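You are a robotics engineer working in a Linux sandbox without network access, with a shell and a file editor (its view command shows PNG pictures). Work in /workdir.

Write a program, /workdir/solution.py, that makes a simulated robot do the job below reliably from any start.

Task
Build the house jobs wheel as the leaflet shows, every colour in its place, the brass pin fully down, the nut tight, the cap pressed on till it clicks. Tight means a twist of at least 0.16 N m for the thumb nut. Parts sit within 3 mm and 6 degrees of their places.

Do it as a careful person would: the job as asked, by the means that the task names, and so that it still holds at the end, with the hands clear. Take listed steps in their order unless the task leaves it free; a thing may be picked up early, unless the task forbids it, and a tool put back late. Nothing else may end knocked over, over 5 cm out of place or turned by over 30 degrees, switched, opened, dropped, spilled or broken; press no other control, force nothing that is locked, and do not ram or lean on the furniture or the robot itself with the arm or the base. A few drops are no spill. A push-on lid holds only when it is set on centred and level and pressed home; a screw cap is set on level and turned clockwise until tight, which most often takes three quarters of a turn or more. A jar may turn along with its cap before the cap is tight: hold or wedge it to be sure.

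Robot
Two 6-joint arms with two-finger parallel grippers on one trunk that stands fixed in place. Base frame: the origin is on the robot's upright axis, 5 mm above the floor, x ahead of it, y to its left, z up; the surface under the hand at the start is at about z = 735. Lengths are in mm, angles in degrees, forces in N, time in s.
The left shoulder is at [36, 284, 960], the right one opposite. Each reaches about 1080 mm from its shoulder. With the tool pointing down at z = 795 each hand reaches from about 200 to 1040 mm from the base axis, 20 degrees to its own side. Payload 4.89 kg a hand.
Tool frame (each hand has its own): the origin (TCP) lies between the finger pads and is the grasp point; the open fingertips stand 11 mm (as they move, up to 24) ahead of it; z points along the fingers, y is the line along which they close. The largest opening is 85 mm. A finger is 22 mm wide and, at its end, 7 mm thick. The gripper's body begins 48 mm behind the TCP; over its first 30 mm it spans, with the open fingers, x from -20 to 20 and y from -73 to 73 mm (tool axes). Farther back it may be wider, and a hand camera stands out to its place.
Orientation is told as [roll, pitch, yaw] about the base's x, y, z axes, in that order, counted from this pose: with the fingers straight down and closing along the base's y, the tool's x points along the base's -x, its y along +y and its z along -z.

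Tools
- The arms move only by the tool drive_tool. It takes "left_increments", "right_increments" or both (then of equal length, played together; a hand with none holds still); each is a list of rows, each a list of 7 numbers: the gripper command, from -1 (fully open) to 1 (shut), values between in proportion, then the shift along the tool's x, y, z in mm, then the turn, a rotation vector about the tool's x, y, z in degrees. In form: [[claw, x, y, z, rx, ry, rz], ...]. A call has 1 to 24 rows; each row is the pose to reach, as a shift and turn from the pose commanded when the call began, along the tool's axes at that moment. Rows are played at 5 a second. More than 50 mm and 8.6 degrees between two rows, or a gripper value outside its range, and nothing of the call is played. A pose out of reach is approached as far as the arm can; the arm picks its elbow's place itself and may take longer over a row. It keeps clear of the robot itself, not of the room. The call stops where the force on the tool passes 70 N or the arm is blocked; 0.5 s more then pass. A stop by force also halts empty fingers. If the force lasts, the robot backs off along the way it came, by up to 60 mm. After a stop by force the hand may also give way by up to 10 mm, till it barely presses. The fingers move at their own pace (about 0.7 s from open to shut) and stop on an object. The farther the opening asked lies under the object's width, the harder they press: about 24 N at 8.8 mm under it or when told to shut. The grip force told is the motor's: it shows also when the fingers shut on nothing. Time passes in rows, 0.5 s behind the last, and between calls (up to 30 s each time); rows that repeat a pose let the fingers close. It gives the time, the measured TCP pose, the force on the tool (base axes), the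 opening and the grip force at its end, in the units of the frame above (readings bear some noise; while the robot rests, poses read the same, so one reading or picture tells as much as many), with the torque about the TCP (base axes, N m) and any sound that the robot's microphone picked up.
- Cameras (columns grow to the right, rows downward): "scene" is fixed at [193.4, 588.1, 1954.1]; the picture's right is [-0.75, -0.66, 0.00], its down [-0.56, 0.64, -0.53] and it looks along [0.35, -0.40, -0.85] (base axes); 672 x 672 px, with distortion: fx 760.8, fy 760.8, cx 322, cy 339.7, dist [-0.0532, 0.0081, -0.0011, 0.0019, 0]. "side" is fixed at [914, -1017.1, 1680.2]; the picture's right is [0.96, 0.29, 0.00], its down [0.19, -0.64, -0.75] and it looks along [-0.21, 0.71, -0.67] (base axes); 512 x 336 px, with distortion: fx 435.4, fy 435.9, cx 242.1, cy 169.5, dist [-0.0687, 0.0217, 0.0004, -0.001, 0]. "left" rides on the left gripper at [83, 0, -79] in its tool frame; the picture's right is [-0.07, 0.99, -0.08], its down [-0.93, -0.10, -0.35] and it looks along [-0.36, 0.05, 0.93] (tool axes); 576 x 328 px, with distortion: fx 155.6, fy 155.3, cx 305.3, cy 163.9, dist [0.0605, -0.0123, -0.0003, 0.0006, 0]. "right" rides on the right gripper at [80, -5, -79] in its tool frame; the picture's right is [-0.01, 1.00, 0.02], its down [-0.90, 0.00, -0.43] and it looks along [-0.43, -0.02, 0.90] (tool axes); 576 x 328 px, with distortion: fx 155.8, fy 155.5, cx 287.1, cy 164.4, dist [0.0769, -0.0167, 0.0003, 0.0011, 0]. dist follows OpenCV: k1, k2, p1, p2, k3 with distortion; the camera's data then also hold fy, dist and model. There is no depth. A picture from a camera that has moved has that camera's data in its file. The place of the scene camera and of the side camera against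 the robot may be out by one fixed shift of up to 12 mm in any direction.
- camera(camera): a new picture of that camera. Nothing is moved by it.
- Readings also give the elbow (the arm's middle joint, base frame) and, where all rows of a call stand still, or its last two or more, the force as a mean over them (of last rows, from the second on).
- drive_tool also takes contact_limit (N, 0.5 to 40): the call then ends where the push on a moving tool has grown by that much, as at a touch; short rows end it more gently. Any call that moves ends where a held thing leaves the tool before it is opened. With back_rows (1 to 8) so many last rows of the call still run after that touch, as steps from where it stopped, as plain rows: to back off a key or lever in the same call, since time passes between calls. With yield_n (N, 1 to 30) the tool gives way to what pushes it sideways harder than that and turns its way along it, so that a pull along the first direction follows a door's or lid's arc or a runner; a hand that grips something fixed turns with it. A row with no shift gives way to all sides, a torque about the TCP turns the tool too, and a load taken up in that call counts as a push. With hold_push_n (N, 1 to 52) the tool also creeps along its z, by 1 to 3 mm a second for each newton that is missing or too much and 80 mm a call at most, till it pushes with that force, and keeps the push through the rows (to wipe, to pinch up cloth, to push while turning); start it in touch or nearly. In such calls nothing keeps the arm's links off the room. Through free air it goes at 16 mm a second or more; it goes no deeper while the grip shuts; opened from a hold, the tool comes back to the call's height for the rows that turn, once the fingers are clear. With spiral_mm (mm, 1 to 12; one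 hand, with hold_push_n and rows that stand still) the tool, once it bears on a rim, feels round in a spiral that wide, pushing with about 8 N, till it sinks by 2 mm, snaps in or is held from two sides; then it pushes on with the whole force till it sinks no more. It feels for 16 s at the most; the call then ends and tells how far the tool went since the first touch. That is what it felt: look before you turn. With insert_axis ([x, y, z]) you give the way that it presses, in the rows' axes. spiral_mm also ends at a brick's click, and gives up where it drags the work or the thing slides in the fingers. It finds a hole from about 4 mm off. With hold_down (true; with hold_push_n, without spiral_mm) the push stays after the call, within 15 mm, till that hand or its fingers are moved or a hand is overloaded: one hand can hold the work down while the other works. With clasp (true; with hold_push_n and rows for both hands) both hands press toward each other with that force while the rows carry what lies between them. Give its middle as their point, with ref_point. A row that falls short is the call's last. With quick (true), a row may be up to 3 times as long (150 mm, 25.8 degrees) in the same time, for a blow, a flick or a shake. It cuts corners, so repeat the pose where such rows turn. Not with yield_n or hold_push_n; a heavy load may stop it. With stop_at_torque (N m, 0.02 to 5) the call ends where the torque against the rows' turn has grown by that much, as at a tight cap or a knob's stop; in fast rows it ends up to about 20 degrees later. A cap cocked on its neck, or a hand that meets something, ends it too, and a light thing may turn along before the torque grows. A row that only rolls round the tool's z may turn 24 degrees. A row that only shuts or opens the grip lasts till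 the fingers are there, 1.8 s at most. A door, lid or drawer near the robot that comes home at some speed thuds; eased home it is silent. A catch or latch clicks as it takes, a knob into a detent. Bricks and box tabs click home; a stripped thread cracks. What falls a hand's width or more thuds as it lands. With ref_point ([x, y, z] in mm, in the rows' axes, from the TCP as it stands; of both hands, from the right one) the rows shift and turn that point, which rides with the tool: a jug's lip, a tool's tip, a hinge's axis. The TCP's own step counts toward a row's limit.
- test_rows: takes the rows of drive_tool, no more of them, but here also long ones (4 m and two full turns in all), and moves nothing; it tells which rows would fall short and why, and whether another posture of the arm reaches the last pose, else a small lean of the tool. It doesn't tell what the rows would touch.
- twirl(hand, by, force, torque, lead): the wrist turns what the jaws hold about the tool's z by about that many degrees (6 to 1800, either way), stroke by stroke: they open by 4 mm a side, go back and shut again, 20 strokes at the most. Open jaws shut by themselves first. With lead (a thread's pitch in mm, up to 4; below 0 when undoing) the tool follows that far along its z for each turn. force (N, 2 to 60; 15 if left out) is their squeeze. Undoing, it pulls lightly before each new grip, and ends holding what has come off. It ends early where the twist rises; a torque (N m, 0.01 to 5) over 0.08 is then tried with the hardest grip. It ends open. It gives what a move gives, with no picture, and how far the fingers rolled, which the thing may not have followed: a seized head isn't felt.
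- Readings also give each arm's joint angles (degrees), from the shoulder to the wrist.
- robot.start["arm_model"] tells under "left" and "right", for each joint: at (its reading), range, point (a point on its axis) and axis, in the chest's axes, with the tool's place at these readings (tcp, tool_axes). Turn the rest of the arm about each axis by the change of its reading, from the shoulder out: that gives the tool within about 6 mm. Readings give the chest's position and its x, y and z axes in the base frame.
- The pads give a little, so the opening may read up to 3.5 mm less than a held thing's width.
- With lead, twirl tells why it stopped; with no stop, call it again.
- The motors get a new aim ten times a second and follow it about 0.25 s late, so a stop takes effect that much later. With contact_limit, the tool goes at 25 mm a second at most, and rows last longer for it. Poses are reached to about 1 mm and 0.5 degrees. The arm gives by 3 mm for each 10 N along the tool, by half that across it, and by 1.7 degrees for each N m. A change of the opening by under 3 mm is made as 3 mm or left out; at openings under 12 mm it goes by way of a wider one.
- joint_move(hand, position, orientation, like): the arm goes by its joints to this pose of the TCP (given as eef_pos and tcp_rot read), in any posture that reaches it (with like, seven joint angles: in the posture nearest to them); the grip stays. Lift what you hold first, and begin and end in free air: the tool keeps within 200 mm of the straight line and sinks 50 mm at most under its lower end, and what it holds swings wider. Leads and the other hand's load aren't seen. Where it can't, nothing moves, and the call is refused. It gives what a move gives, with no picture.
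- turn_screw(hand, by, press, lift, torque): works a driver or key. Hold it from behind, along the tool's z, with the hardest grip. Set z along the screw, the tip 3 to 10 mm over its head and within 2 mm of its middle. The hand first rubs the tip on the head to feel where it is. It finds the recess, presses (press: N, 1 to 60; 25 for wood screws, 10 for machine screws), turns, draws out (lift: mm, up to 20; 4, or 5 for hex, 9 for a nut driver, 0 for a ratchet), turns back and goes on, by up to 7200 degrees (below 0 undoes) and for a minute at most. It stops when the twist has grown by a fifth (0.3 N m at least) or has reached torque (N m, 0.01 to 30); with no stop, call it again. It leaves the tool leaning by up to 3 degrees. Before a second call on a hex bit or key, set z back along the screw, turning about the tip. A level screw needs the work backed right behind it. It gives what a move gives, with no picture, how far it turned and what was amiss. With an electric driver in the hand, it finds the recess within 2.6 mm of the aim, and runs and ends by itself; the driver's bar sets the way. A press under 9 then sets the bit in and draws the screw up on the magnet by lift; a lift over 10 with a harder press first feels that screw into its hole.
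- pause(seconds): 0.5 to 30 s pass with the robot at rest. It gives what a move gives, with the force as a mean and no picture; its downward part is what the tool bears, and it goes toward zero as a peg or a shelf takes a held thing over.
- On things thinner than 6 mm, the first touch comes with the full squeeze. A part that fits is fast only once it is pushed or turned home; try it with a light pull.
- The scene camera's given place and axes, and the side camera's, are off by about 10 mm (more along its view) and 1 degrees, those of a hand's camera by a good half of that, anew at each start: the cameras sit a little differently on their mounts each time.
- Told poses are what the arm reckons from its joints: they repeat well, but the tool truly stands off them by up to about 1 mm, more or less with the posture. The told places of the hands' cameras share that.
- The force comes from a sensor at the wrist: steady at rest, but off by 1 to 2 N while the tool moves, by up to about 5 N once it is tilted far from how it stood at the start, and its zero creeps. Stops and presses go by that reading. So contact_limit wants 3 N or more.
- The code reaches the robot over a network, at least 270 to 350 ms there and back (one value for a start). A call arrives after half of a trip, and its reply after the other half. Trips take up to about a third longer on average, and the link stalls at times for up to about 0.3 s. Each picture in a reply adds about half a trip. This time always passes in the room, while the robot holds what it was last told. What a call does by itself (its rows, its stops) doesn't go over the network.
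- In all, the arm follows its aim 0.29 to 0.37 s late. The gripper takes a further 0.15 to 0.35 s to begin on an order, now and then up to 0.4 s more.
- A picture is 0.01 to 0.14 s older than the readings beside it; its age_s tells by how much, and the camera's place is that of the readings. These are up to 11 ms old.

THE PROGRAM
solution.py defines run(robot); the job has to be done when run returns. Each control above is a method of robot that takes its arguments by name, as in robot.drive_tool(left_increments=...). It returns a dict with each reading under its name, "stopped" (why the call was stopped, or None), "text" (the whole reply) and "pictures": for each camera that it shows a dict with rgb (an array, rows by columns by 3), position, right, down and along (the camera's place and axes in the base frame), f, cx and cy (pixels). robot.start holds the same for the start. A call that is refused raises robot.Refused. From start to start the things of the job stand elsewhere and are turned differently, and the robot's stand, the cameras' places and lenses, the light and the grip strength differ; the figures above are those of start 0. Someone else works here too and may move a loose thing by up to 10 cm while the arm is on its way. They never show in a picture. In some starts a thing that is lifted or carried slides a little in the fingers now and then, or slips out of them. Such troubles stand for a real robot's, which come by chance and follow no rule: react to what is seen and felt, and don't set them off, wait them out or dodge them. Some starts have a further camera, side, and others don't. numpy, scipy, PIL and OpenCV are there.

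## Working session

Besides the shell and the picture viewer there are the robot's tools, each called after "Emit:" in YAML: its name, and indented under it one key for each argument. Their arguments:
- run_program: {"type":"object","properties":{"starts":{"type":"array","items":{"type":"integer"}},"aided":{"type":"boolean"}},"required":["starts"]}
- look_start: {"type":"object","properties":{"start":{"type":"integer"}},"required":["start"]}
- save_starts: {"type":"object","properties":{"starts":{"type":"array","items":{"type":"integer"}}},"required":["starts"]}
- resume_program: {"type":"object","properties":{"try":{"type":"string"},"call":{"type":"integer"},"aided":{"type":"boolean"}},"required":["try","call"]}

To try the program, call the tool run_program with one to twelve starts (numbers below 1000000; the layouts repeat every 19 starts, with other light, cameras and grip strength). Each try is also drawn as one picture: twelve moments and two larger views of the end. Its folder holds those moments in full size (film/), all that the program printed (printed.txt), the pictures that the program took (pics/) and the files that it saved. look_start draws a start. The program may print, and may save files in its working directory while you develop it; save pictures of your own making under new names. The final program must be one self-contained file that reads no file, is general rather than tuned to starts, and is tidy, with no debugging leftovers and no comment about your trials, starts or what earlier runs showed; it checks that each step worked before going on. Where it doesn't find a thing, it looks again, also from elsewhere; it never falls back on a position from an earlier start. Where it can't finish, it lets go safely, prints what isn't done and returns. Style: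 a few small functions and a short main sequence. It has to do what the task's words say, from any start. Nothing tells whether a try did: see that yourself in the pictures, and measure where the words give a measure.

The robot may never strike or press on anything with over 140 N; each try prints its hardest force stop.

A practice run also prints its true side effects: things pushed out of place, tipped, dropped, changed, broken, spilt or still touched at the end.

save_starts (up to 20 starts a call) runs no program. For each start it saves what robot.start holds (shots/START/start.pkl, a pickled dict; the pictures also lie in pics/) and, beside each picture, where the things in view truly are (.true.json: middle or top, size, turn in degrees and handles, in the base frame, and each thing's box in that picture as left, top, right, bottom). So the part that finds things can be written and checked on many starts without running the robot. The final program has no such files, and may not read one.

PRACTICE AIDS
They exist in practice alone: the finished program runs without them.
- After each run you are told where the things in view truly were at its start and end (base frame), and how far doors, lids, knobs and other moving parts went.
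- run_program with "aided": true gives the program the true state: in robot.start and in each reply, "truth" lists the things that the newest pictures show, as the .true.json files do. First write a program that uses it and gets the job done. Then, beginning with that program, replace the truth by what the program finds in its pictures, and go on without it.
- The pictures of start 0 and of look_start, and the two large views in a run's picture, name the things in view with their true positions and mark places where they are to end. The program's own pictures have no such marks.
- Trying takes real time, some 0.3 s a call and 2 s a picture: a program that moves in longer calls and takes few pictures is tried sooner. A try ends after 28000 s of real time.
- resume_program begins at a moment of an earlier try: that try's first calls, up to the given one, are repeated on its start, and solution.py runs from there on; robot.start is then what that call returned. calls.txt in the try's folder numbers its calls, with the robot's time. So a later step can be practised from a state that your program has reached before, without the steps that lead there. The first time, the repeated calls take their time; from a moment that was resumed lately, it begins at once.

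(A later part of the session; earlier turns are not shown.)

```bash
cd /workdir/dev; ls; wc -l sol.py; sed -n 1,330p sol.py
```

```text
base0.py
brass.pkl
cal.pkl
ck.py
core.py
core2.py
dr.py
e1.py
e10.py
e2.py
e3.py
e4.py
e5.py
e50.py
e51.py
e52.py
e53.py
e54.py
e55.py
e56.py
e6.py
e7.py
e8.py
e9.py
ed.py
fit0.py
flip_test.py
inhand.pkl
lg.sh
lie_test.py
mk.sh
o0.txt
o1.txt
o2.txt
rp.py
sm.py
sol.py
sol_old.py
sol_v1.py
sol_v2.py
sol_v3.py
sol_v4.py
sol_v5.py
st.sh
t1.py
t10.py
t11.py
t12.py
t13.py
t14.py
t15.py
t16.py
t17.py
t2.py
t20.py
t21.py
t22.py
t23.py
t24.py
t25.py
t26.py
t27.py
t28.py
t29.py
t3.py
t30.py
t31.py
t32.py
t33.py
t34.py
t35.py
t4.py
t40.py
t41.py
t42.py
t43.py
t44.py
t45.py
t46.py
t47.py
t48.py
t49.py
t5.py
t50.py
t51.py
t52.py
t53.py
t6.py
t7.py
t8.py
t9.py
tail.py
tc.py
u.py
1059 sol.py
"""Builds the house jobs wheel that the leaflet shows.

Lengths are in mm and angles in degrees. A pose is a 4 x 4 matrix; a thing's pose also holds its scale, so that
drawing sizes apply within it. A hand's z points from the TCP to the wrist, and its camera sits on its -x side.
"""
import re
from collections import namedtuple
from itertools import permutations, product

import cv2
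import numpy as np
from numpy.linalg import inv, norm
from scipy.ndimage import gaussian_filter1d
from scipy.optimize import least_squares
from scipy.spatial.transform import Rotation

UP = np.array([0, 0, 1.0])
X, Y, Z, ROLL, PITCH, YAW, SCALE = range(7)
QUARTERS = np.arange(4) * 90
TRAVEL = 140  # height of the TCP over the table between two places
REACH = 795  # longest stretch from the shoulder to the wrist
SLACK = 12  # how much wider than a part the fingers open
GIVE = .45  # how far the arm's aim lies beyond the hand for each newton of push
WRIST = [0, 0, 242]  # where the wrist lies in the hand's frame
HEELS = [[-105, 0, 62], [55, 0, 75]]  # the corners of the hand that come lowest when it leans
# Yaw, pitch, distance and sideways shift of the views that calibrate a camera.
STATIONS = ((0, -32, 230), (-90, 8, 230), (-60, -22, 210), (25, -10, 180, -110), (25, -10, 180, 110), (0, -10, 330),
            (70, -22, 210), (100, 8, 230))


class Trouble(Exception):
    """A step could not be done."""


# ---------------------------------------------------------------- geometry

def frame(at=(0, 0, 0), yaw=0, pitch=0):
    (cy, cp), (sy, sp) = np.cos(np.radians([yaw, pitch])), np.sin(np.radians([yaw, pitch]))
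    return np.array([[cy * cp, -sy, cy * sp, at[0]], [sy * cp, cy, sy * sp, at[1]], [-sp, 0, cp, at[2]], [0, 0, 0, 1]])


def nudge(amounts, axes=range(6)):
    """The change of pose by these amounts along these axes; SCALE counts in percent."""
    change = np.zeros(7)
    change[list(axes)] = amounts
    pose = frame(change[:3])
    pose[:3, :3] = cv2.Rodrigues(np.radians(change[3:6]))[0] * (1 + change[SCALE] / 100)
    return pose


def scaling(scale):
    return np.diag([scale, scale, scale, 1])


def difference(start, end):
    """The shift and rotation vector that lead from one pose to another, in the first one's axes."""
    change = inv(start) @ end
    return np.r_[change[:3, 3], Rotation.from_matrix(change[:3, :3]).as_rotvec(degrees=True)]


def raised(pose, height):
    return frame(height * UP) @ pose


def apply(pose, points):
    return np.asarray(points) @ pose[:3, :3].T + pose[:3, 3]


def heading(pose):
    return np.degrees(np.arctan2(pose[1, 0], pose[0, 0]))


def unit(vectors):
    return vectors / (norm(vectors, axis=-1, keepdims=True) + 1e-9)


def polar(radius, angle, z=0):
    return np.stack(np.broadcast_arrays(radius * np.cos(np.radians(angle)), radius * np.sin(np.radians(angle)), z), -1)


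def circle(radius, z=0, corners=24):
    return polar(radius, np.arange(corners) * 360 / corners, z)


def oblong(near, far, half_width, z=0):
    return np.array([[near, -half_width, z], [far, -half_width, z], [far, half_width, z], [near, half_width, z]])


def grid(centre, half, step):
    ticks = [np.arange(-span, span + step / 2, step) for span in np.broadcast_to(half, 2)]
    return np.stack(np.meshgrid(*ticks, [0]), -1)[:, :, 0] + centre


def tip(opening):
    """How far the fingertips stand ahead of the TCP."""
    return np.sqrt(57 ** 2 - (opening / 2 - 6) ** 2) - 32.9


def hand_boxes(opening):
    """The low and the high corners of boxes round one half of a hand: pad, finger, links, palm, camera and wrist."""
    half, end = opening / 2, -tip(opening)
    low = [-11, half, end], [-14, half, end + 28], [-20, half, end + 42], [-20, -9, 48], [-105, -9, 62], [-55, -9, 125]
    high = [11, half + 8, 40], [14, half + 22, 60], [20, half + 32, 80], [20, half + 9, 80], [55, 45, 125], [55, 55, 300]
    return np.array([low, high])


def room(pose, opening, points):
    """How far a hand at this pose stays from the nearest of the points."""
    (low, high), local = hand_boxes(opening), apply(inv(pose), points)[:, None]
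    local[..., Y] = abs(local[..., Y])
    beyond = np.maximum(low - local, local - high)
    return (norm(beyond.clip(0), axis=-1) + beyond.max(-1).clip(None, 0)).min(initial=np.inf)


# ---------------------------------------------------------------- the kit

# Colours are log ratios to the grey table. Hues: angle, tolerance and strength. Greys: least and most lightness.
# Tints are the channel weights that make a colour stand out.
HUES = {'teal': (-176, 20, .7), 'blue': (-145, 20, .7), 'purple': (-78, 35, .4), 'red': (3, 22, 1),
        'orange': (36, 16, 1.1), 'yellow': (50, 22, 1.1), 'green': (120, 35, .45), 'wood': (45, 28, .36)}
GREYS = {'white': (.2, 9), 'grey': (-.1, .6), 'black': (-9, -.15)}
CHROMA = np.exp(2j * np.pi / 3 * np.arange(3))
TINTS = {colour: (CHROMA / np.exp(1j * np.radians(hue))).real / strength for colour, (hue, _, strength) in HUES.items()}
TINTS.update(white=(.75, .75, .75), grey=(-2.5, 1.5, 6), black=(-1, -1, -1), pale=(2, 1.4, -.6),
             yellow=(.5, .25, -1.1), orange=(.8, -.5, -.5))


def looks(colour, shades):
    chroma, light = shades @ CHROMA, shades.mean(-1)
    if colour in GREYS:
        return (abs(chroma) < .22) & (light > GREYS[colour][0]) & (light < GREYS[colour][1])
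    hue, tolerance, strength = HUES[colour]
    return (abs(np.angle(chroma / np.exp(1j * np.radians(hue)), deg=True)) < tolerance) & (abs(chroma) > .4 * strength)


def loop(corners, wall=0, hole=False):
    """Segments round a top face, which lies to their left. An end holds x, y, z, normal, wall height and hole."""
    sides = zip(corners, np.roll(corners, -1, 0))
    points = np.concatenate([np.linspace(a, b, int(norm(b - a) / 10) + 1, endpoint=False) for a, b in sides])
    normals = unit(np.cross(np.roll(points, -1, 0) - np.roll(points, 1, 0), UP)[:, :2])
    ends = np.c_[points, normals, np.tile([wall, hole], (len(points), 1))]
    return np.stack([ends, np.roll(ends, -1, 0)], 1)


def holes(radius, centres):
    return np.concatenate([loop(circle(radius, 0, 8)[::-1] + centre, hole=True) for centre in centres])


def shell(shape, margin):
    """Rings round a shape at its foot, at half its height and at its top."""
    rim = shape.outline[shape.outline[:, 0, 6] == 0, 0]
    return np.array([np.c_[rim[:, :2] + margin * rim[:, 3:5], share * rim[:, Z]] for share in (0, .5, 1)])


def turns(step, span=360):
    return [frame(yaw=yaw) for yaw in range(0, span, step)]


# A way in which a thing rests: its outline, the step and the variants to seek it with, the height of the fingertips
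# and the holds to take it with, how far short of its seat it is let go, and the thing's own upright frame.
Shape = namedtuple('Shape', 'colour outline step variants low holds rest upright',
                   defaults=(2, [frame()], 1.5, turns(15), 0, frame()))
# A part: its shapes, its width in the grip, its height, how far it slips on, the turns that it may end in, and the
# push that the fingertips then give it.
Part = namedtuple('Part', 'shapes width height depth turns force', defaults=(turns(15), 0))


def lying(colour, radius, stem_radius, stem, length, held_at, rest):
    """The shape of a round part with a thinner stem that lies on its side. A rounded wall holds minus its radius."""
    side = np.array([[0, -stem_radius], [stem, -stem_radius], [stem, -radius], [length, -radius]]) - [held_at, 0]
    corners = np.c_[np.r_[side, side[::-1] * [1, -1]], np.full(8, radius)]
    outline = loop(np.linspace(corners, np.roll(corners, -1, 0), 3, endpoint=False, axis=1).reshape(-1, 3))
    radii = np.where(outline[..., X].mean(1, keepdims=True) < stem - held_at - .1, stem_radius, radius)
    bulge, flanks = np.sqrt((radii ** 2 - outline[..., Y] ** 2).clip(0)), outline[:, 0, Y] == outline[:, 1, Y]
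    outline[..., Z], outline[..., 5] = radius + bulge, 2 * bulge
    outline[flanks, :, 3:6] = np.stack([0 * bulge, np.sign(outline[..., Y]), -abs(outline[..., Y])], -1)[flanks]
    return Shape(colour, outline, 2, turns(12), 1.5, turns(180), rest, frame([-held_at, 0, radius], 0, 90))


ARC, MID = np.linspace(-41, 41, 19), np.array([102.2, 0, 0])
PLATE = np.r_[loop(np.r_[polar(125.2, ARC, 9), polar(79.2, -ARC, 9)] - MID, 9),
              holes(3.4, polar(MID[0], np.array([-27, 27]), 9) - MID)]
WHEEL = np.r_[loop(circle(73.2, 8.2, 48)), holes(5.6, polar(56, QUARTERS, 8.2)), holes(3.6, polar(36, QUARTERS + 45, 8.2))]
PLATE_HOLDS = [frame(polar(MID[0], arc) - MID, arc + yaw) for arc in range(-32, 33, 8) for yaw in (90, 270)]
PLATES, PEGS = ('teal', 'black', 'orange', 'purple'), ('blue', 'green', 'yellow', 'red')
PARTS = {
    **{f'{colour} plate': Part([Shape(colour, PLATE, 4, turns(6), holds=PLATE_HOLDS)], 46.4, 9, 7, [frame()])
       for colour in PLATES},
    'spacer': Part([Shape('grey', np.r_[loop(circle(15, 8.8)), holes(4.9, [8.8 * UP])])], 30, 9, 60.6),
    'wheel': Part([Shape('white', WHEEL, 3, turns(5, 90), 10)], 26, 22, 51.6, turns(90)),
    'pin': Part([Shape('yellow', loop(circle(6.4, 38.2, 16), 13), 1.5, low=26.5),
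                 lying('yellow', 6.4, 2.6, 25, 38, 30, 10)], 13.4, 38, 25, force=10),
    'washer': Part([Shape('black', loop(circle(13.1, 4.6), 4), low=1)], 26, 5, 29.6),
    'nut': Part([Shape('yellow', np.r_[loop(circle(13.6, 13.8), 6), holes(4.5, [13.5 * UP])], low=4, rest=8.5)],
                27, 14, 25.1),
    'cap': Part([Shape('white', loop(circle(7.8, 12, 16)), 1.5, low=4, rest=3.5)], 15, 16.5, 9.6, force=50),
    **{f'{colour} peg': Part([Shape(colour, loop(circle(9.8, 33.8), 21), low=14, rest=4),
                              lying(colour, 9.8, 4.5, 12, 34, 23, 4)], 20, 33, 12, force=25) for colour in PEGS},
}
SEATS = {'spacer': frame(), 'wheel': frame(9 * UP), 'pin': frame(polar(36, -45, -8)), 'washer': frame(31 * UP),
         'nut': frame(36 * UP), 'cap': frame(51 * UP)}
PEG_SEAT = frame([56, 0, 5])
# The board's frame lies on its top at the post, with x toward the banner. Its bare wood is a square round the post.
RIM = loop(oblong(-135, 165, 135))
WOOD = Shape('wood', loop(oblong(-135, 135, 135)), 8, turns(3, 90))
BOARD = Shape('pale', np.r_[RIM[(abs(RIM.mean(1)[:, :2] - [15, 0]) < [138, 123]).any(1)],
                            loop(oblong(132.6, 158.2, 119.5, 1)[::-1])], 5, turns(90))
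# The leaflet's frame lies at the middle of its front edge, from which the page rises with its drawing of the board.
SLOPE = frame(pitch=-60)
PANEL = SLOPE @ frame([45.3, -130, 0]) @ scaling(.247)
PAGE = loop(apply(SLOPE, oblong(0, 330, 220)))
LEAFLET = Shape('white', np.r_[PAGE[PAGE[:, :, Z].max(1) < 85], loop(apply(PANEL, oblong(-135, 165, 135))[::-1])], 5,
                [nudge(change, [YAW, SCALE]) for change in product(range(-24, 25, 3), range(-16, 10, 2))])
DRAWING = Shape('black', RIM, 5, turns(90))


# ---------------------------------------------------------------- seeing

def camera_pose(picture):
    pose = frame(picture['position'])
    pose[:3, :3] = Rotation.from_matrix(np.transpose([picture[k] for k in ('right', 'down', 'along')])).as_matrix()
    return pose


def silhouette(outline, poses, eye):
    """The outline's segments at these poses, shifted up or down their walls to where the eye sees them end."""
    to_eye = (inv(poses) @ [*eye, 1])[..., None, None, :3] - outline[..., :3]
    facing, wall = (to_eye[..., :2] * outline[..., 3:5]).sum(-1), outline[..., 5]
    steep = (.5 + 2 * facing / (norm(to_eye[..., :2], axis=-1) + 1e-9)).clip(0, 1)
    rounded = -np.tan(np.arctan2(facing, abs(to_eye[..., Z])) / 2)
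    points = outline[..., :3] - (wall * np.where(wall < 0, rounded, steep))[..., None] * UP
    return points @ np.swapaxes(poses[..., None, :3, :3], -1, -2) + poses[..., None, None, :3, 3]


class View:
    """A picture from a hand's camera."""

    def __init__(self, picture, hand, mount, opening, table, leaflet):
        self.lens, self.hand, self.mount, self.leaflet = picture, hand, mount, leaflet
        self.rgb = picture['rgb'].astype(np.float32)
        self.clear = np.pad(np.ones(np.subtract(self.rgb.shape[:2], 8), np.uint8), 4)
        for low, high, side in ((*box, side) for box in zip(*hand_boxes(opening)[:, :3]) for side in (1, -1)):
            self.hide(apply(hand, np.array(list(product(*zip(low - 1, high + 1)))) * [1, side, 1]))
        spots = grid([680, 0, table], (330, 660), 15).reshape(-1, 3)
        colours = self.pixels(self.project(spots[None]))[0][self.sees(spots)].clip(0) + 8
        plain = colours[abs(np.log(colours) @ CHROMA) < .22]
        self.grey = np.median(plain if len(plain) > 9 else self.rgb.reshape(-1, 3) + 8, 0)

    @property
    def eye(self):
        return (self.hand @ self.mount)[:3, 3]

    def project(self, points):
        lens, (k1, k2, p1, p2) = self.lens, self.lens['dist'][:4]
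        local = apply(inv(self.hand @ self.mount), points)
        flat = local[..., :2] / local[..., 2:].clip(1)
        r2 = (flat ** 2).sum(-1, keepdims=True).clip(0, (.6 * self.rgb.shape[1] / lens['f']) ** 2)
        gain = 1 + k1 * r2 + k2 * r2 ** 2 + 2 * (flat @ [[p2], [p1]]).clip(-.1, .1)
        return (flat * gain + r2 * [p2, p1]) * [lens['f'], lens['fy']] + [lens['cx'], lens['cy']]

    def pixels(self, where):
        return cv2.remap(self.rgb, where.astype(np.float32), None, cv2.INTER_CUBIC, borderValue=(np.nan,) * 3)

    def shades(self, where, sought=None):
        """Log ratios to the table's grey. Where the camera is dazzled, a sought colour has the benefit of the doubt."""
        pixels = self.pixels(where).clip(0)
        shades, full = np.log((pixels + 8) / self.grey), pixels > 248
        if sought in HUES:
            return shades + (full & ~full[..., 2:]) * np.float32([.2, .08, 0])
        return shades + .2 * full.all(-1, keepdims=True) if sought == 'white' else shades

    def hide(self, corners):
        cv2.fillConvexPoly(self.clear, cv2.convexHull(np.int32(self.project(corners).round())), 0)

    def sees(self, points):
        """Which of the points lie in the picture, neither behind the fingers nor behind the leaflet."""
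        where = np.int32(self.project(points).round().clip(0, np.subtract(self.clear.shape[::-1], 1)))
        seen = self.clear[where[..., 1], where[..., 0]] > 0
        if self.leaflet is not None:
            eye, ends = (apply(inv(self.leaflet @ SLOPE), p) for p in (self.eye, points))
            through = eye + (ends - eye) * eye[Z] / (eye[Z] - ends[..., Z:])
            seen &= (ends[..., Z] > 0) | (through[..., X] < -3) | (abs(through[..., Y]) > 223)
        return seen

    def across(self, segments):
        """The segments' middles and outward normals in the picture."""
        ends = self.project(segments)
        return ends.mean(-2), unit((ends[..., 1, :] - ends[..., 0, :])[..., ::-1] * [-1, 1])

    def contrast(self, shape, poses):
        """How well the shape stands out at each pose, from 0 to 1."""
        middles, normals = self.across(silhouette(shape.outline, poses, self.eye))
        normals *= (.6 + .8 * shape.step * self.lens['f'] / norm(poses[:, :3, 3] - self.eye, axis=1))[:, None, None]
        inside, outside = (self.shades(middles + side * normals, shape.colour) for side in (-1, 1))
        steps = np.nan_to_num(np.tanh(2 * (inside - outside) @ TINTS[shape.colour]))
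        return (steps.clip(0) * looks(shape.colour, inside)).mean(1)

    def edges(self, shape, pose, reach):
        """Seeks each segment's edge within reach pixels: the segments found, their spots and normals, the count seen."""
        segments = silhouette(shape.outline, pose, self.eye)
        (middles, normals), seen = self.across(segments), self.sees(segments.mean(1))
        steps = np.arange(-reach - 1.5, reach + 1.6, .5)
        tints = np.where(shape.outline[:, :1, 6:], TINTS['white'], TINTS[shape.colour])
        lines = (self.pixels(middles[:, None] + steps[:, None] * normals[:, None]) / self.grey * tints).sum(-1)
        falls = np.nan_to_num(-gaussian_filter1d(lines, 1.2, order=1, mode='nearest'))
        steepest = falls[:, 3:-3].argmax(1) + 3
        before, peak, after = (falls[np.arange(len(falls)), steepest + i] for i in (-1, 0, 1))
        seen &= np.isfinite(lines[:, len(steps) // 2])
        found = seen & (peak > np.maximum(before, after)) & (np.minimum(before, after) > .02)
        offsets = steps[steepest] + .25 * (before - after) / np.minimum(before - 2 * peak + after, -1e-6)
        return shape.outline[found], (middles + offsets[:, None] * normals)[found], normals[found], seen.sum()


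def candidates(views, shape, places, scale, allowed):
    """Rough scores and poses on a grid of places, from how the shape's top face shows in the views laid together."""
    tops = places + UP * scale * shape.outline[0, 0, Z]
    alike, strength, count = np.zeros((3, *places.shape[:2]), np.float32)
    for view in views:
        near = np.ix_(abs(tops[:, 0, Y] - view.eye[Y]) < 420, abs(tops[0, :, X] - view.eye[X]) < 420)
        if tops[near].size:
            shades, seen = np.nan_to_num(view.shades(view.project(tops[near]), shape.colour)), view.sees(tops[near])
            alike[near] = np.maximum(alike[near], seen & looks(shape.colour, shades))
            strength[near] += seen * np.tanh(shades @ TINTS[shape.colour])
            count[near] += seen
    for variant in shape.variants:
        variant = variant @ scaling(scale)
        rim, normals = shape.outline[:, 0, :2] / shape.step, shape.outline[:, 0, 3:5]
        cells = np.int32(np.round([rim - normals, rim + normals] @ variant[:2, :2].T))
        inner, outer = kernels = np.zeros((2, *[2 * abs(cells).max() + 1] * 2))
        for kernel, ring in zip(kernels, cells):
```

```bash
cd /workdir/dev; sed -n 330,720p sol.py
```

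```text
        for kernel, ring in zip(kernels, cells):
            np.add.at(kernel, tuple(ring.T[::-1] + len(kernel) // 2), 1 / len(ring))
        cover = cv2.filter2D(alike, -1, inner, borderType=cv2.BORDER_CONSTANT) * allowed
        scores = cover * cv2.filter2D(strength / count.clip(1), -1, inner - outer, borderType=cv2.BORDER_CONSTANT)
        likely = (cover > .4) & (scores > .05)
        yield scores[likely], variant + np.pad(places[likely][..., None], ((0, 0), (0, 1), (3, 0)))


def search(views, shape, places, scale=1, allowed=True):
    """Where on a grid of places the views show the shape best: a score and a pose."""
    scores, poses = map(np.concatenate, zip(*candidates(views, shape, places, scale, allowed)))
    if not len(poses):
        return 0, frame(places.mean((0, 1)))
    for keep, stride in ((10000, len(shape.outline) // 12), (1000, 1)):
        poses = poses[np.argsort(-scores)[:keep]]
        sums, counts = np.zeros(len(poses)), np.full(len(poses), .3)
        for view in views:
            tops = poses[:, :3, 3] + UP * scale * shape.outline[0, 0, Z]
            seen = view.sees(tops) & (norm(tops - view.eye, axis=1) < 520)
            if seen.any():
                sums[seen] += view.contrast(shape._replace(outline=shape.outline[::stride]), poses[seen])
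                counts[seen] += 1
        scores = sums / counts
    return scores.max(), poses[scores.argmax()]


def fit(views, shape, place, unknowns, reaches, damping=.3):
    """Lays the shape at place(x) on the views' edges: the pose, and the share of edges that agree in the worst view."""
    def misses(x):
        pose = place(x)
        return [((view.project(silhouette(outline, pose, view.eye).mean(1)) - spots) * normals).sum(1)
                for view, (outline, spots, normals, _) in zip(views, edges)]

    x = np.zeros(unknowns)
    for reach in reaches:
        edges = [view.edges(shape, place(x), reach) for view in views]
        x = x + least_squares(lambda step: np.concatenate([*misses(x + step), damping * step]), 0 * x,
                              loss='cauchy', f_scale=reach / 4, max_nfev=15).x
    return place(x), min(np.sum(abs(miss) < 1.2) / max(edge[3], 8) for miss, edge in zip(misses(x), edges))


def refine(views, shape, pose, axes=(), doubt=1):
    """Fits the shape's place on its level, its yaw if it has one, and any further axes."""
    axes = [X, Y, *axes] + [YAW] * (len(shape.variants) > 1)
    return fit(views, shape, lambda x: pose @ nudge(x, axes), len(axes), (*np.arange(doubt + .5, 1, -1) * shape.step, 3, 2))


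def best(fits):
    return max(fits, key=lambda fitted: fitted[1])


def align(view, shape, pose):
    """Refines a pose whose yaw may be well off."""
    yaws = (0, -6, 6, -12, 12, -18, 18) if len(shape.variants) > 1 else (0,)
    pose, _ = best(refine([view], shape, pose @ frame(yaw=yaw)) for yaw in yaws)
    return refine([view], shape, pose, doubt=0)


def in_hand(view, shape, held):
    """A held part's pose in the hand's frame. It may have slid down, and a large one may have turned or sagged."""
    level, large = frame(view.hand[:3, 3], heading(view.hand)), shape.step > 2
    axes, yaws = ([Z, X, Y, YAW, PITCH], (0, -6, 6, -12, 12)) if large else ([Z], (0,))

    def settle(pose, reaches):
        return fit([view], shape, lambda x: level @ nudge(x, axes) @ inv(level) @ pose, len(axes), reaches)

    guesses = [level @ frame(-slip * UP, yaw) @ inv(level) @ view.hand @ held for slip in (0, 3, 6) for yaw in yaws]
    pose, _ = best(settle(guess, (6, 3, 2) if large else (3, 2)) for guess in guesses)
    pose, share = settle(pose, (3, 2))
    log('in hand', share, difference(view.hand @ held, pose))
    return inv(view.hand) @ pose if share > .7 else held


def locate(views, shape, pose, table):
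    """Fits a loose part, which may lie on the table, on something else, or aslant."""
    slanted, most = refine(views, shape, pose, [Z, PITCH] + [ROLL] * round(shape.upright[Z, Z]), shape.step - 1)
    flat, share = refine(views, shape, frame(pose[:3, 3], heading(pose)) @ scaling(norm(pose[:3, X])), [Z])
    if flat[Z, 3] < table + 3.5:
        flat, share = refine(views, shape, raised(flat, table - flat[Z, 3]))
    log('locate', flat[Z, 3] - table, share, slanted[Z, 3] - table, np.degrees(np.arccos(unit(slanted[:3, Z])[Z])), most)
    return (slanted, most) if most > max(.7, share + .15) and slanted[Z, 3] > table + 1 and slanted[Z, Z] > .75 else (flat, share)


def calibrate(views, board, mount):
    """Fits the board's pose and the camera's mount to the views together."""
    def place(x):
        for view in views:
            view.mount = mount @ nudge(x[5:])
        return board @ nudge(x[:5], [X, Y, Z, YAW, SCALE])

    for shape, reaches in ((BOARD._replace(colour='wood'), (25, 15, 8)), (BOARD, (4, 2))):
        board, share = fit(views, shape, place, 11, reaches, .02)
        mount = views[0].mount
    return share, board, mount


def colour_order(view, drawing, colours, radius, size):
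    """The order of four colours round the drawing's post, anticlockwise from the banner, or None if it is unclear."""
    def chroma(spots):
        return np.median(view.shades(view.project(apply(drawing, spots))), 1) @ CHROMA

    seen = chroma(polar(radius, QUARTERS)[:, None] + circle(size)) - chroma(polar(170, np.r_[70:110, 250:290])[None])
    misfit = {colour: abs(np.angle(seen / np.exp(1j * np.radians(HUES[colour][0])))) if colour in HUES else 3 * abs(seen)
              for colour in colours}
    worst, order = min((norm([misfit[c][i] for i, c in enumerate(order)]), order) for order in permutations(colours))
    log('drawing', abs(seen), worst, order)
    return order if worst < 1.2 else None


def labelled(views, plate):
    """Whether the white letters show on a plate's upper face."""
    spots = apply(plate, grid(9 * UP, (14, 22), 1.5))
    return any(np.ptp(np.nanpercentile(view.shades(view.project(spots)).min(-1), [30, 95])) > .35 for view in views)


def clutter(views, shape, pose, table):
    """Points of the things that stand on the table round a part."""
    points = np.array([grid([*pose[:2, 3], table + height], 120, 3).reshape(-1, 3) for height in (2, 12, 22)])
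    filled, empty = np.zeros((2, *points.shape[:2]), bool)
    for view in views:
        where, other = view.project(points), np.ones(view.rgb.shape[:2], np.uint8)
        for ring in shell(shape, 5):
            cv2.fillPoly(other, [np.int32(view.project(apply(pose, ring)) + .5)], 0)
        shades, seen = view.shades(where), view.sees(points) & view.sees(points + 12 * view.hand[:3, X])
        thing = (abs(shades @ CHROMA) > .2) | (abs(shades.mean(-1) + .12) > .3)
        filled |= seen & thing & (cv2.remap(other, np.float32(where), None, cv2.INTER_NEAREST) > 0)
        empty |= seen & ~thing
    return points[np.logical_and.accumulate(filled & ~empty)]


# ---------------------------------------------------------------- moving

class Hand:
    """An arm with its gripper and its camera. It keeps its own estimate of the board, which shares the arm's errors."""

    def __init__(self, robot, side):
        self.robot, self.side, self.sign = robot, side, 1 if side == 'left' else -1
        self.base = np.add(robot.start['chest position'], robot.start['arm_model'][side]['point'][0])
        self.clicked = False
        self.read(robot.start)
        self.aim, self.opening, self.table, self.board, self.leaflet, self.views = self.pose, 85, 737, None, None, []
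        lens = robot.start['pictures'][side]
        self.mount = self.told_mount = inv(self.pose) @ camera_pose(lens)
        self.zoom, self.rear = max(1, lens['f'] / 175), np.arctan(lens['cy'] / lens['fy']) - np.arcsin(self.mount[X, Z])

    def read(self, reply):
        self.reply, self.width = reply, reply[f'{self.side}_gripper_width']
        self.pose = frame(reply[f'{self.side}_eef_pos'])
        self.pose[:3, :3] = Rotation.from_euler('xyz', reply[f'{self.side}_tcp_rot'], degrees=True).as_matrix()
        for sound in re.findall(r'\b(snap|click|pop)', reply['text'].partition('heard')[2]):
            self.clicked = sound != 'pop'

    @property
    def scale(self):
        return norm(self.board[:3, X])

    def posture(self, pose):
        """How far the arm stretches at this pose, and the roll of its last joint."""
        wrist, offset = apply(pose, WRIST) - self.base, -127 * self.sign
        bearing = np.arctan2(wrist[Y], wrist[X]) - np.arcsin(offset / max(128, norm(wrist[:2])))
        sideways = np.array([-np.sin(bearing), np.cos(bearing), 0])
        ahead = unit(np.cross(sideways, pose[:3, Z]))
        roll = np.degrees(np.arctan2(-ahead @ pose[:3, Y], ahead @ pose[:3, X]))
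        return norm(wrist - 100 * ahead - offset * sideways), roll

    def cost(self, pose, opening, things, floor):
        """How awkward a pose is among the points of things, over a floor; infinite if it can't be taken."""
        (stretch, roll), (lifted, _) = self.posture(pose), self.posture(raised(pose, TRAVEL - 20))
        cramped = norm((apply(pose, WRIST) - self.base)[:2]) < 290 or apply(pose, HEELS)[:, Z].min() < floor + 6
        if cramped or max(stretch, lifted) > REACH or abs(roll) > 168 or pose[Z, Z] < .15:
            return np.inf
        page_gap = room(pose, opening, apply(self.leaflet @ SLOPE, grid([165, 0, 0], (165, 220), 22).reshape(-1, 3)))
        gap = min(room(pose, opening, things), page_gap - 12)
        return max(0, 10 - gap) ** 2 + abs(roll) / 30 + 40 * norm(pose[:2, Z]) if page_gap > 6 else np.inf

    def safe(self, pose):
        """The pose, drawn back toward the shoulder till it is in reach and free to turn before the leaflet."""
        while self.posture(pose)[0] > REACH or (self.leaflet is not None and apply(
                inv(self.leaflet @ SLOPE) @ pose, [0 * UP, 200 * UP])[:, Z].min() < 110):
            pose = frame(10 * unit((self.base - pose[:3, 3]) * [1, 1, 0])) @ pose
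        return pose

    def between(self, start, end, share):
        """A pose on the way between two others that turns the wrist the way round that its joint allows."""
        pose = (1 - share) * start + share * end
        pose[:3, :3] = Rotation.align_vectors([pose[:3, Z]], [UP])[0].as_matrix()
        roll = (1 - share) * self.posture(start)[1] + share * self.posture(end)[1]
        return pose @ frame(yaw=roll - self.posture(pose)[1])

    def drive(self, poses, **options):
        """Plays the poses as rows, and tells whether they ran to their end."""
        for first in range(0, len(poses), 24):
            rows = [[1 - self.opening / 42.5, *difference(self.aim, pose) * [-1, 1, -1, -1, 1, -1]]
                    for pose in poses[first:first + 24]]
            self.read(self.robot.drive_tool(**{f'{self.side}_increments': np.array(rows).tolist()}, **options))
            self.aim = poses[first + len(rows) - 1]
            if self.reply['stopped'] or 'out of reach' in self.reply['text']:
                self.aim = self.pose
                return False
        return True

    def follow(self, corners):
        """Moves briskly through the corners."""
        poses = []
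        for start, end in zip([self.aim, *corners], corners):
            way = [self.between(start, end, share) for share in np.linspace(0, 1, 9)]
            steps = norm(np.reshape([difference(*pair) for pair in zip(way, way[1:])], (8, 2, 3)), axis=2)
            if steps.max() > .02:
                rows = int(8 * (steps / [44, 7.6]).max()) + 1
                poses += [self.between(start, end, (row + 1) / rows) for row in range(rows)] + [end]
        self.drive(poses or [self.aim])
        if self.reply['stopped']:
            raise Trouble(self.reply['stopped'])

    def go(self, pose):
        """Travels to a pose: up, across before the leaflet, and down."""
        start, end = (raised(p, max(0, self.table + TRAVEL - p[Z, 3])) for p in (self.aim, pose))
        corners = [start, self.safe(start), self.safe(end), end]
        self.follow([corner for corner in corners if self.posture(corner)[0] < REACH + 5] + [pose])

    def slide(self, pose, pace, limit=4):
        """Moves straight by pace mm a row, and stops at a touch."""
        rows = int(norm(pose[:3, 3] - self.aim[:3, 3]) / pace) + 1
        self.drive([self.between(self.aim, pose, (row + 1) / rows) for row in range(rows)], contact_limit=limit)

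    def lower(self, height, pace):
        self.slide(raised(self.aim, height - self.aim[Z, 3]), pace)

    def push(self, force, rows=8, **options):
        """Presses straight down, and goes on pressing till the next move."""
        down = (self.aim[Z, :3] * [1, -1, 1]).tolist()
        if self.drive([self.aim] * rows, hold_push_n=force, insert_axis=down, **options):
            self.aim = raised(self.pose, -GIVE * self.reply[f'{self.side}_ft_force'][Z])

    def grip(self, opening):
        self.opening = opening
        self.drive([self.aim] * 2)

    def park(self):
        self.go(frame([430, 462 * self.sign, self.table + 300]))

    def look(self):
        picture = self.robot.camera(camera=self.side)['pictures'][self.side]
        self.pose = camera_pose(picture) @ inv(self.told_mount)
        lag = difference(self.aim, self.pose)
        self.aim = self.aim @ nudge(lag - .7 * lag.clip(-.6, .6))
        return View(picture, self.pose, self.mount, self.width, self.table, self.leaflet)

    def look_at(self, point, yaw, pitch, distance, aside=0):
        """A picture of a point from this direction and distance, with room to see what lies behind it."""
        lean = np.clip(30 - np.degrees(self.rear), 5, 25)
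        eye = frame(point, yaw, pitch) @ frame([0, aside, distance * self.zoom], 0, lean)
        self.go(self.safe(eye @ frame(-self.mount[:3, 3])))
        return self.look()


class Bench:
    """The two hands, of which one works at a time, what has been built, and where the parts first lay."""

    def __init__(self, robot):
        self.hands = self.left, self.right = Hand(robot, 'left'), Hand(robot, 'right')
        self.hand, self.built, self.homes = self.left, {}, {}

    def use(self, hand):
        if hand is not self.hand:
            self.hand.park()
            self.hand = hand
        return hand

    def use_over(self, seat):
        """Goes on with a hand that can stand upright over a seat."""
        def strain(hand):
            return max(REACH, hand.posture(frame(apply(hand.board @ seat, 80 * UP)))[0]) + (hand is not self.hand)

        return self.use(min(self.hands, key=strain))

    def assembly(self, floor):
        """Points of the board, its post and the parts on it that stand higher than the floor."""
        points = [grid([15, 0, 0], (150, 135), 10).reshape(-1, 3)] + [circle(4, z, 6) for z in range(10, 61, 10)]
        for name, seat in self.built.items():
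            part = PARTS[name]
            margins = range(0, -61 if name == 'wheel' else -11, -10)
            points += [apply(seat, shell(part.shapes[0], margin)[-1]) for margin in margins]
            points += [apply(seat, circle(part.width / 2, part.height, 12))]
        points = apply(self.hand.board, np.concatenate(points))
        return points[points[:, Z] > floor]


# ---------------------------------------------------------------- finding

def find_wood(views, centre):
    """The score and the rough pose of the board's bare wood, whose size is not yet known."""
    places = grid(centre, 320, WOOD.step)
    return max((search(views, WOOD, places, scale) for scale in (.9, .97, 1.04, 1.11)), key=lambda match: match[0])


def find_board(hand):
    """Finds the board and calibrates the hand's camera on it."""
    for x, y in ((640, 0), (560, 0), (660, 80), (660, -80), (500, 0)):
        hand.go(frame([x, y, hand.table + 310]))
        score, wood = find_wood([hand.look()], [680, 0, hand.table + 14])
        if score > .18:
            views = [hand.look_at(wood[:3, 3] - [15, 0, 0], yaw - 25 * hand.sign, *rest) for yaw, *rest in STATIONS]
            _, wood = find_wood(views, wood[:3, 3])
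            share, board, mount = max((calibrate(views, wood @ turn, hand.mount) for turn in turns(90)), key=lambda f: f[0])
            log('calibrated', score, share, board[:3, 3], heading(board), '%.4f' % norm(board[:3, 0]), difference(hand.told_mount, mount))
            if share > .8:
                hand.board, hand.mount, hand.table = board, mount, apply(board, -14 * UP)[Z]
                for view in views:
                    view.mount = mount
                return views
    raise Trouble('the board was not found')


def read_leaflet(hand, views):
    """Finds the leaflet and reads the orders of the plates and of the pegs from it."""
    middle = hand.board[:3, 3] * [1, 1, 0] + hand.table * UP
    for aside in (0, -80, 80, 0):
        hand.go(hand.safe(frame(middle + [62, aside, 234], 0, -15)))
        views = [*views, hand.look()]
        score, leaflet = search(views, LEAFLET, grid(middle + [250, 0, 3.5], 320, LEAFLET.step))
        if score > .3:
            hand.leaflet = refine(views, LEAFLET, leaflet, [SCALE])[0]
            drawing = hand.leaflet @ PANEL
            pose = frame(drawing[:3, 3], heading(hand.leaflet), -46) @ frame([52, 0, 56])
            hand.go(pose if hand.posture(pose)[0] < REACH else hand.safe(pose))
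            view = hand.look()
            view.leaflet = None
            drawing, share = best(refine([view], DRAWING, drawing @ frame([0, y, 0]), [SCALE]) for y in (0, -35, 35))
            log('leaflet', score, hand.leaflet[:3, 3], heading(hand.leaflet), 440 * norm(hand.leaflet[:3, 0]), share)
            orders = colour_order(view, drawing, PLATES, 102, 12), colour_order(view, drawing, PEGS, 56, 4)
            if share > .75 and all(orders):
                return orders
        hand.go(hand.safe(raised(hand.aim, 50)))
        views, hand.leaflet = [], None
    raise Trouble('the leaflet could not be read')


def survey(hand, shift=0):
    """Takes pictures of the hand's half of the table."""
    hand.views, hand.opening, (x, y, _) = [], 85, hand.board[:3, 3]
    near = min(420, 330 + 260 * np.tan(hand.rear))
    for ahead, aside, pitch in ((x + 60, 0, -15), (x + 75, 280, 0), (x + 185, 470, -20), (640, 470, 0), (560, 200, 0),
                                (near, 60, 0), (near, 430, 0)):
        hand.go(hand.safe(frame([ahead - shift, y + hand.sign * (aside + shift), hand.table + 190], 0, pitch)))
        hand.views.append(hand.look())


def beside(board, points):
    """How far the points lie outside the board's edge."""
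    return (abs(apply(inv(board), points)[..., :2] - [15, 0]) - [150, 135]).max(-1)


def best_match(hand, views, part, centre, half, levels, barred):
    """The score, pose and shape of the best match for a part round a centre, on the table or at levels on the board."""
    matches = []
    for shape, level in product(part.shapes, levels):
        middle, span = (hand.board[:3, 3], 240) if level else (centre, half)
        places = grid([*middle[:2], hand.table + level * hand.scale], span, shape.step)
        allowed = [beside(hand.board, places) < 40 if level else beside(hand.board, places) > 0,
                   (abs(places - centre)[..., :2] <= half).all(-1),
                   (abs(apply(inv(hand.leaflet), places)[..., :2] - [100, 0]) > [103, 223]).any(-1),
                   *(norm((places - spot)[..., :2], axis=-1) > .7 * part.width for spot in barred)]
        if np.all(allowed, 0).any():
            matches.append((*search(views, shape, places, hand.scale, np.all(allowed, 0)), shape))
    return max(matches, key=lambda match: match[0])


def look_over(bench, point, opening):
    """Two pictures from above a point, by the hand that suits it."""
    hand, views = bench.use(bench.left if point[Y] + 140 * bench.hand.sign > 0 else bench.right), []
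    hand.opening, side = opening, np.sign(hand.aim[Y, 3] - point[Y])
    for aside in (60 * side, -60 * side):
        poses = [frame([*point[:2], hand.table], yaw, pitch) @ frame([20, aside + shift, TRAVEL + 10])
                 for shift, yaw, pitch in product((0, -50, 50), (0, -30, 30), range(0, -41, -10))]
        costs = [hand.cost(pose, opening, np.empty((0, 3)), hand.table + 50) + abs(apply(inv(pose), point)[Y] + aside) / 2
                 for pose in poses]
        hand.go(poses[np.argmin(costs)] if min(costs) < np.inf else hand.safe(poses[0]))
        views.append(hand.look())
    return views


def find_part(bench, name, tried):
    """Finds a loose part and looks at it from above: its shape, its pose and the pictures."""
    part = PARTS[name]
    for shift in (0, 40, -40):
        for hand in sorted(bench.hands, key=lambda h: h is not bench.hand):
            if shift or not hand.views:
                survey(bench.use(hand), shift)
        levels = (0, 12, 22, 31) if tried or shift else (0,)
        barred = [(bench.hand.board @ seat)[:3, 3] for other, seat in bench.built.items() if 'plate' not in other]
```

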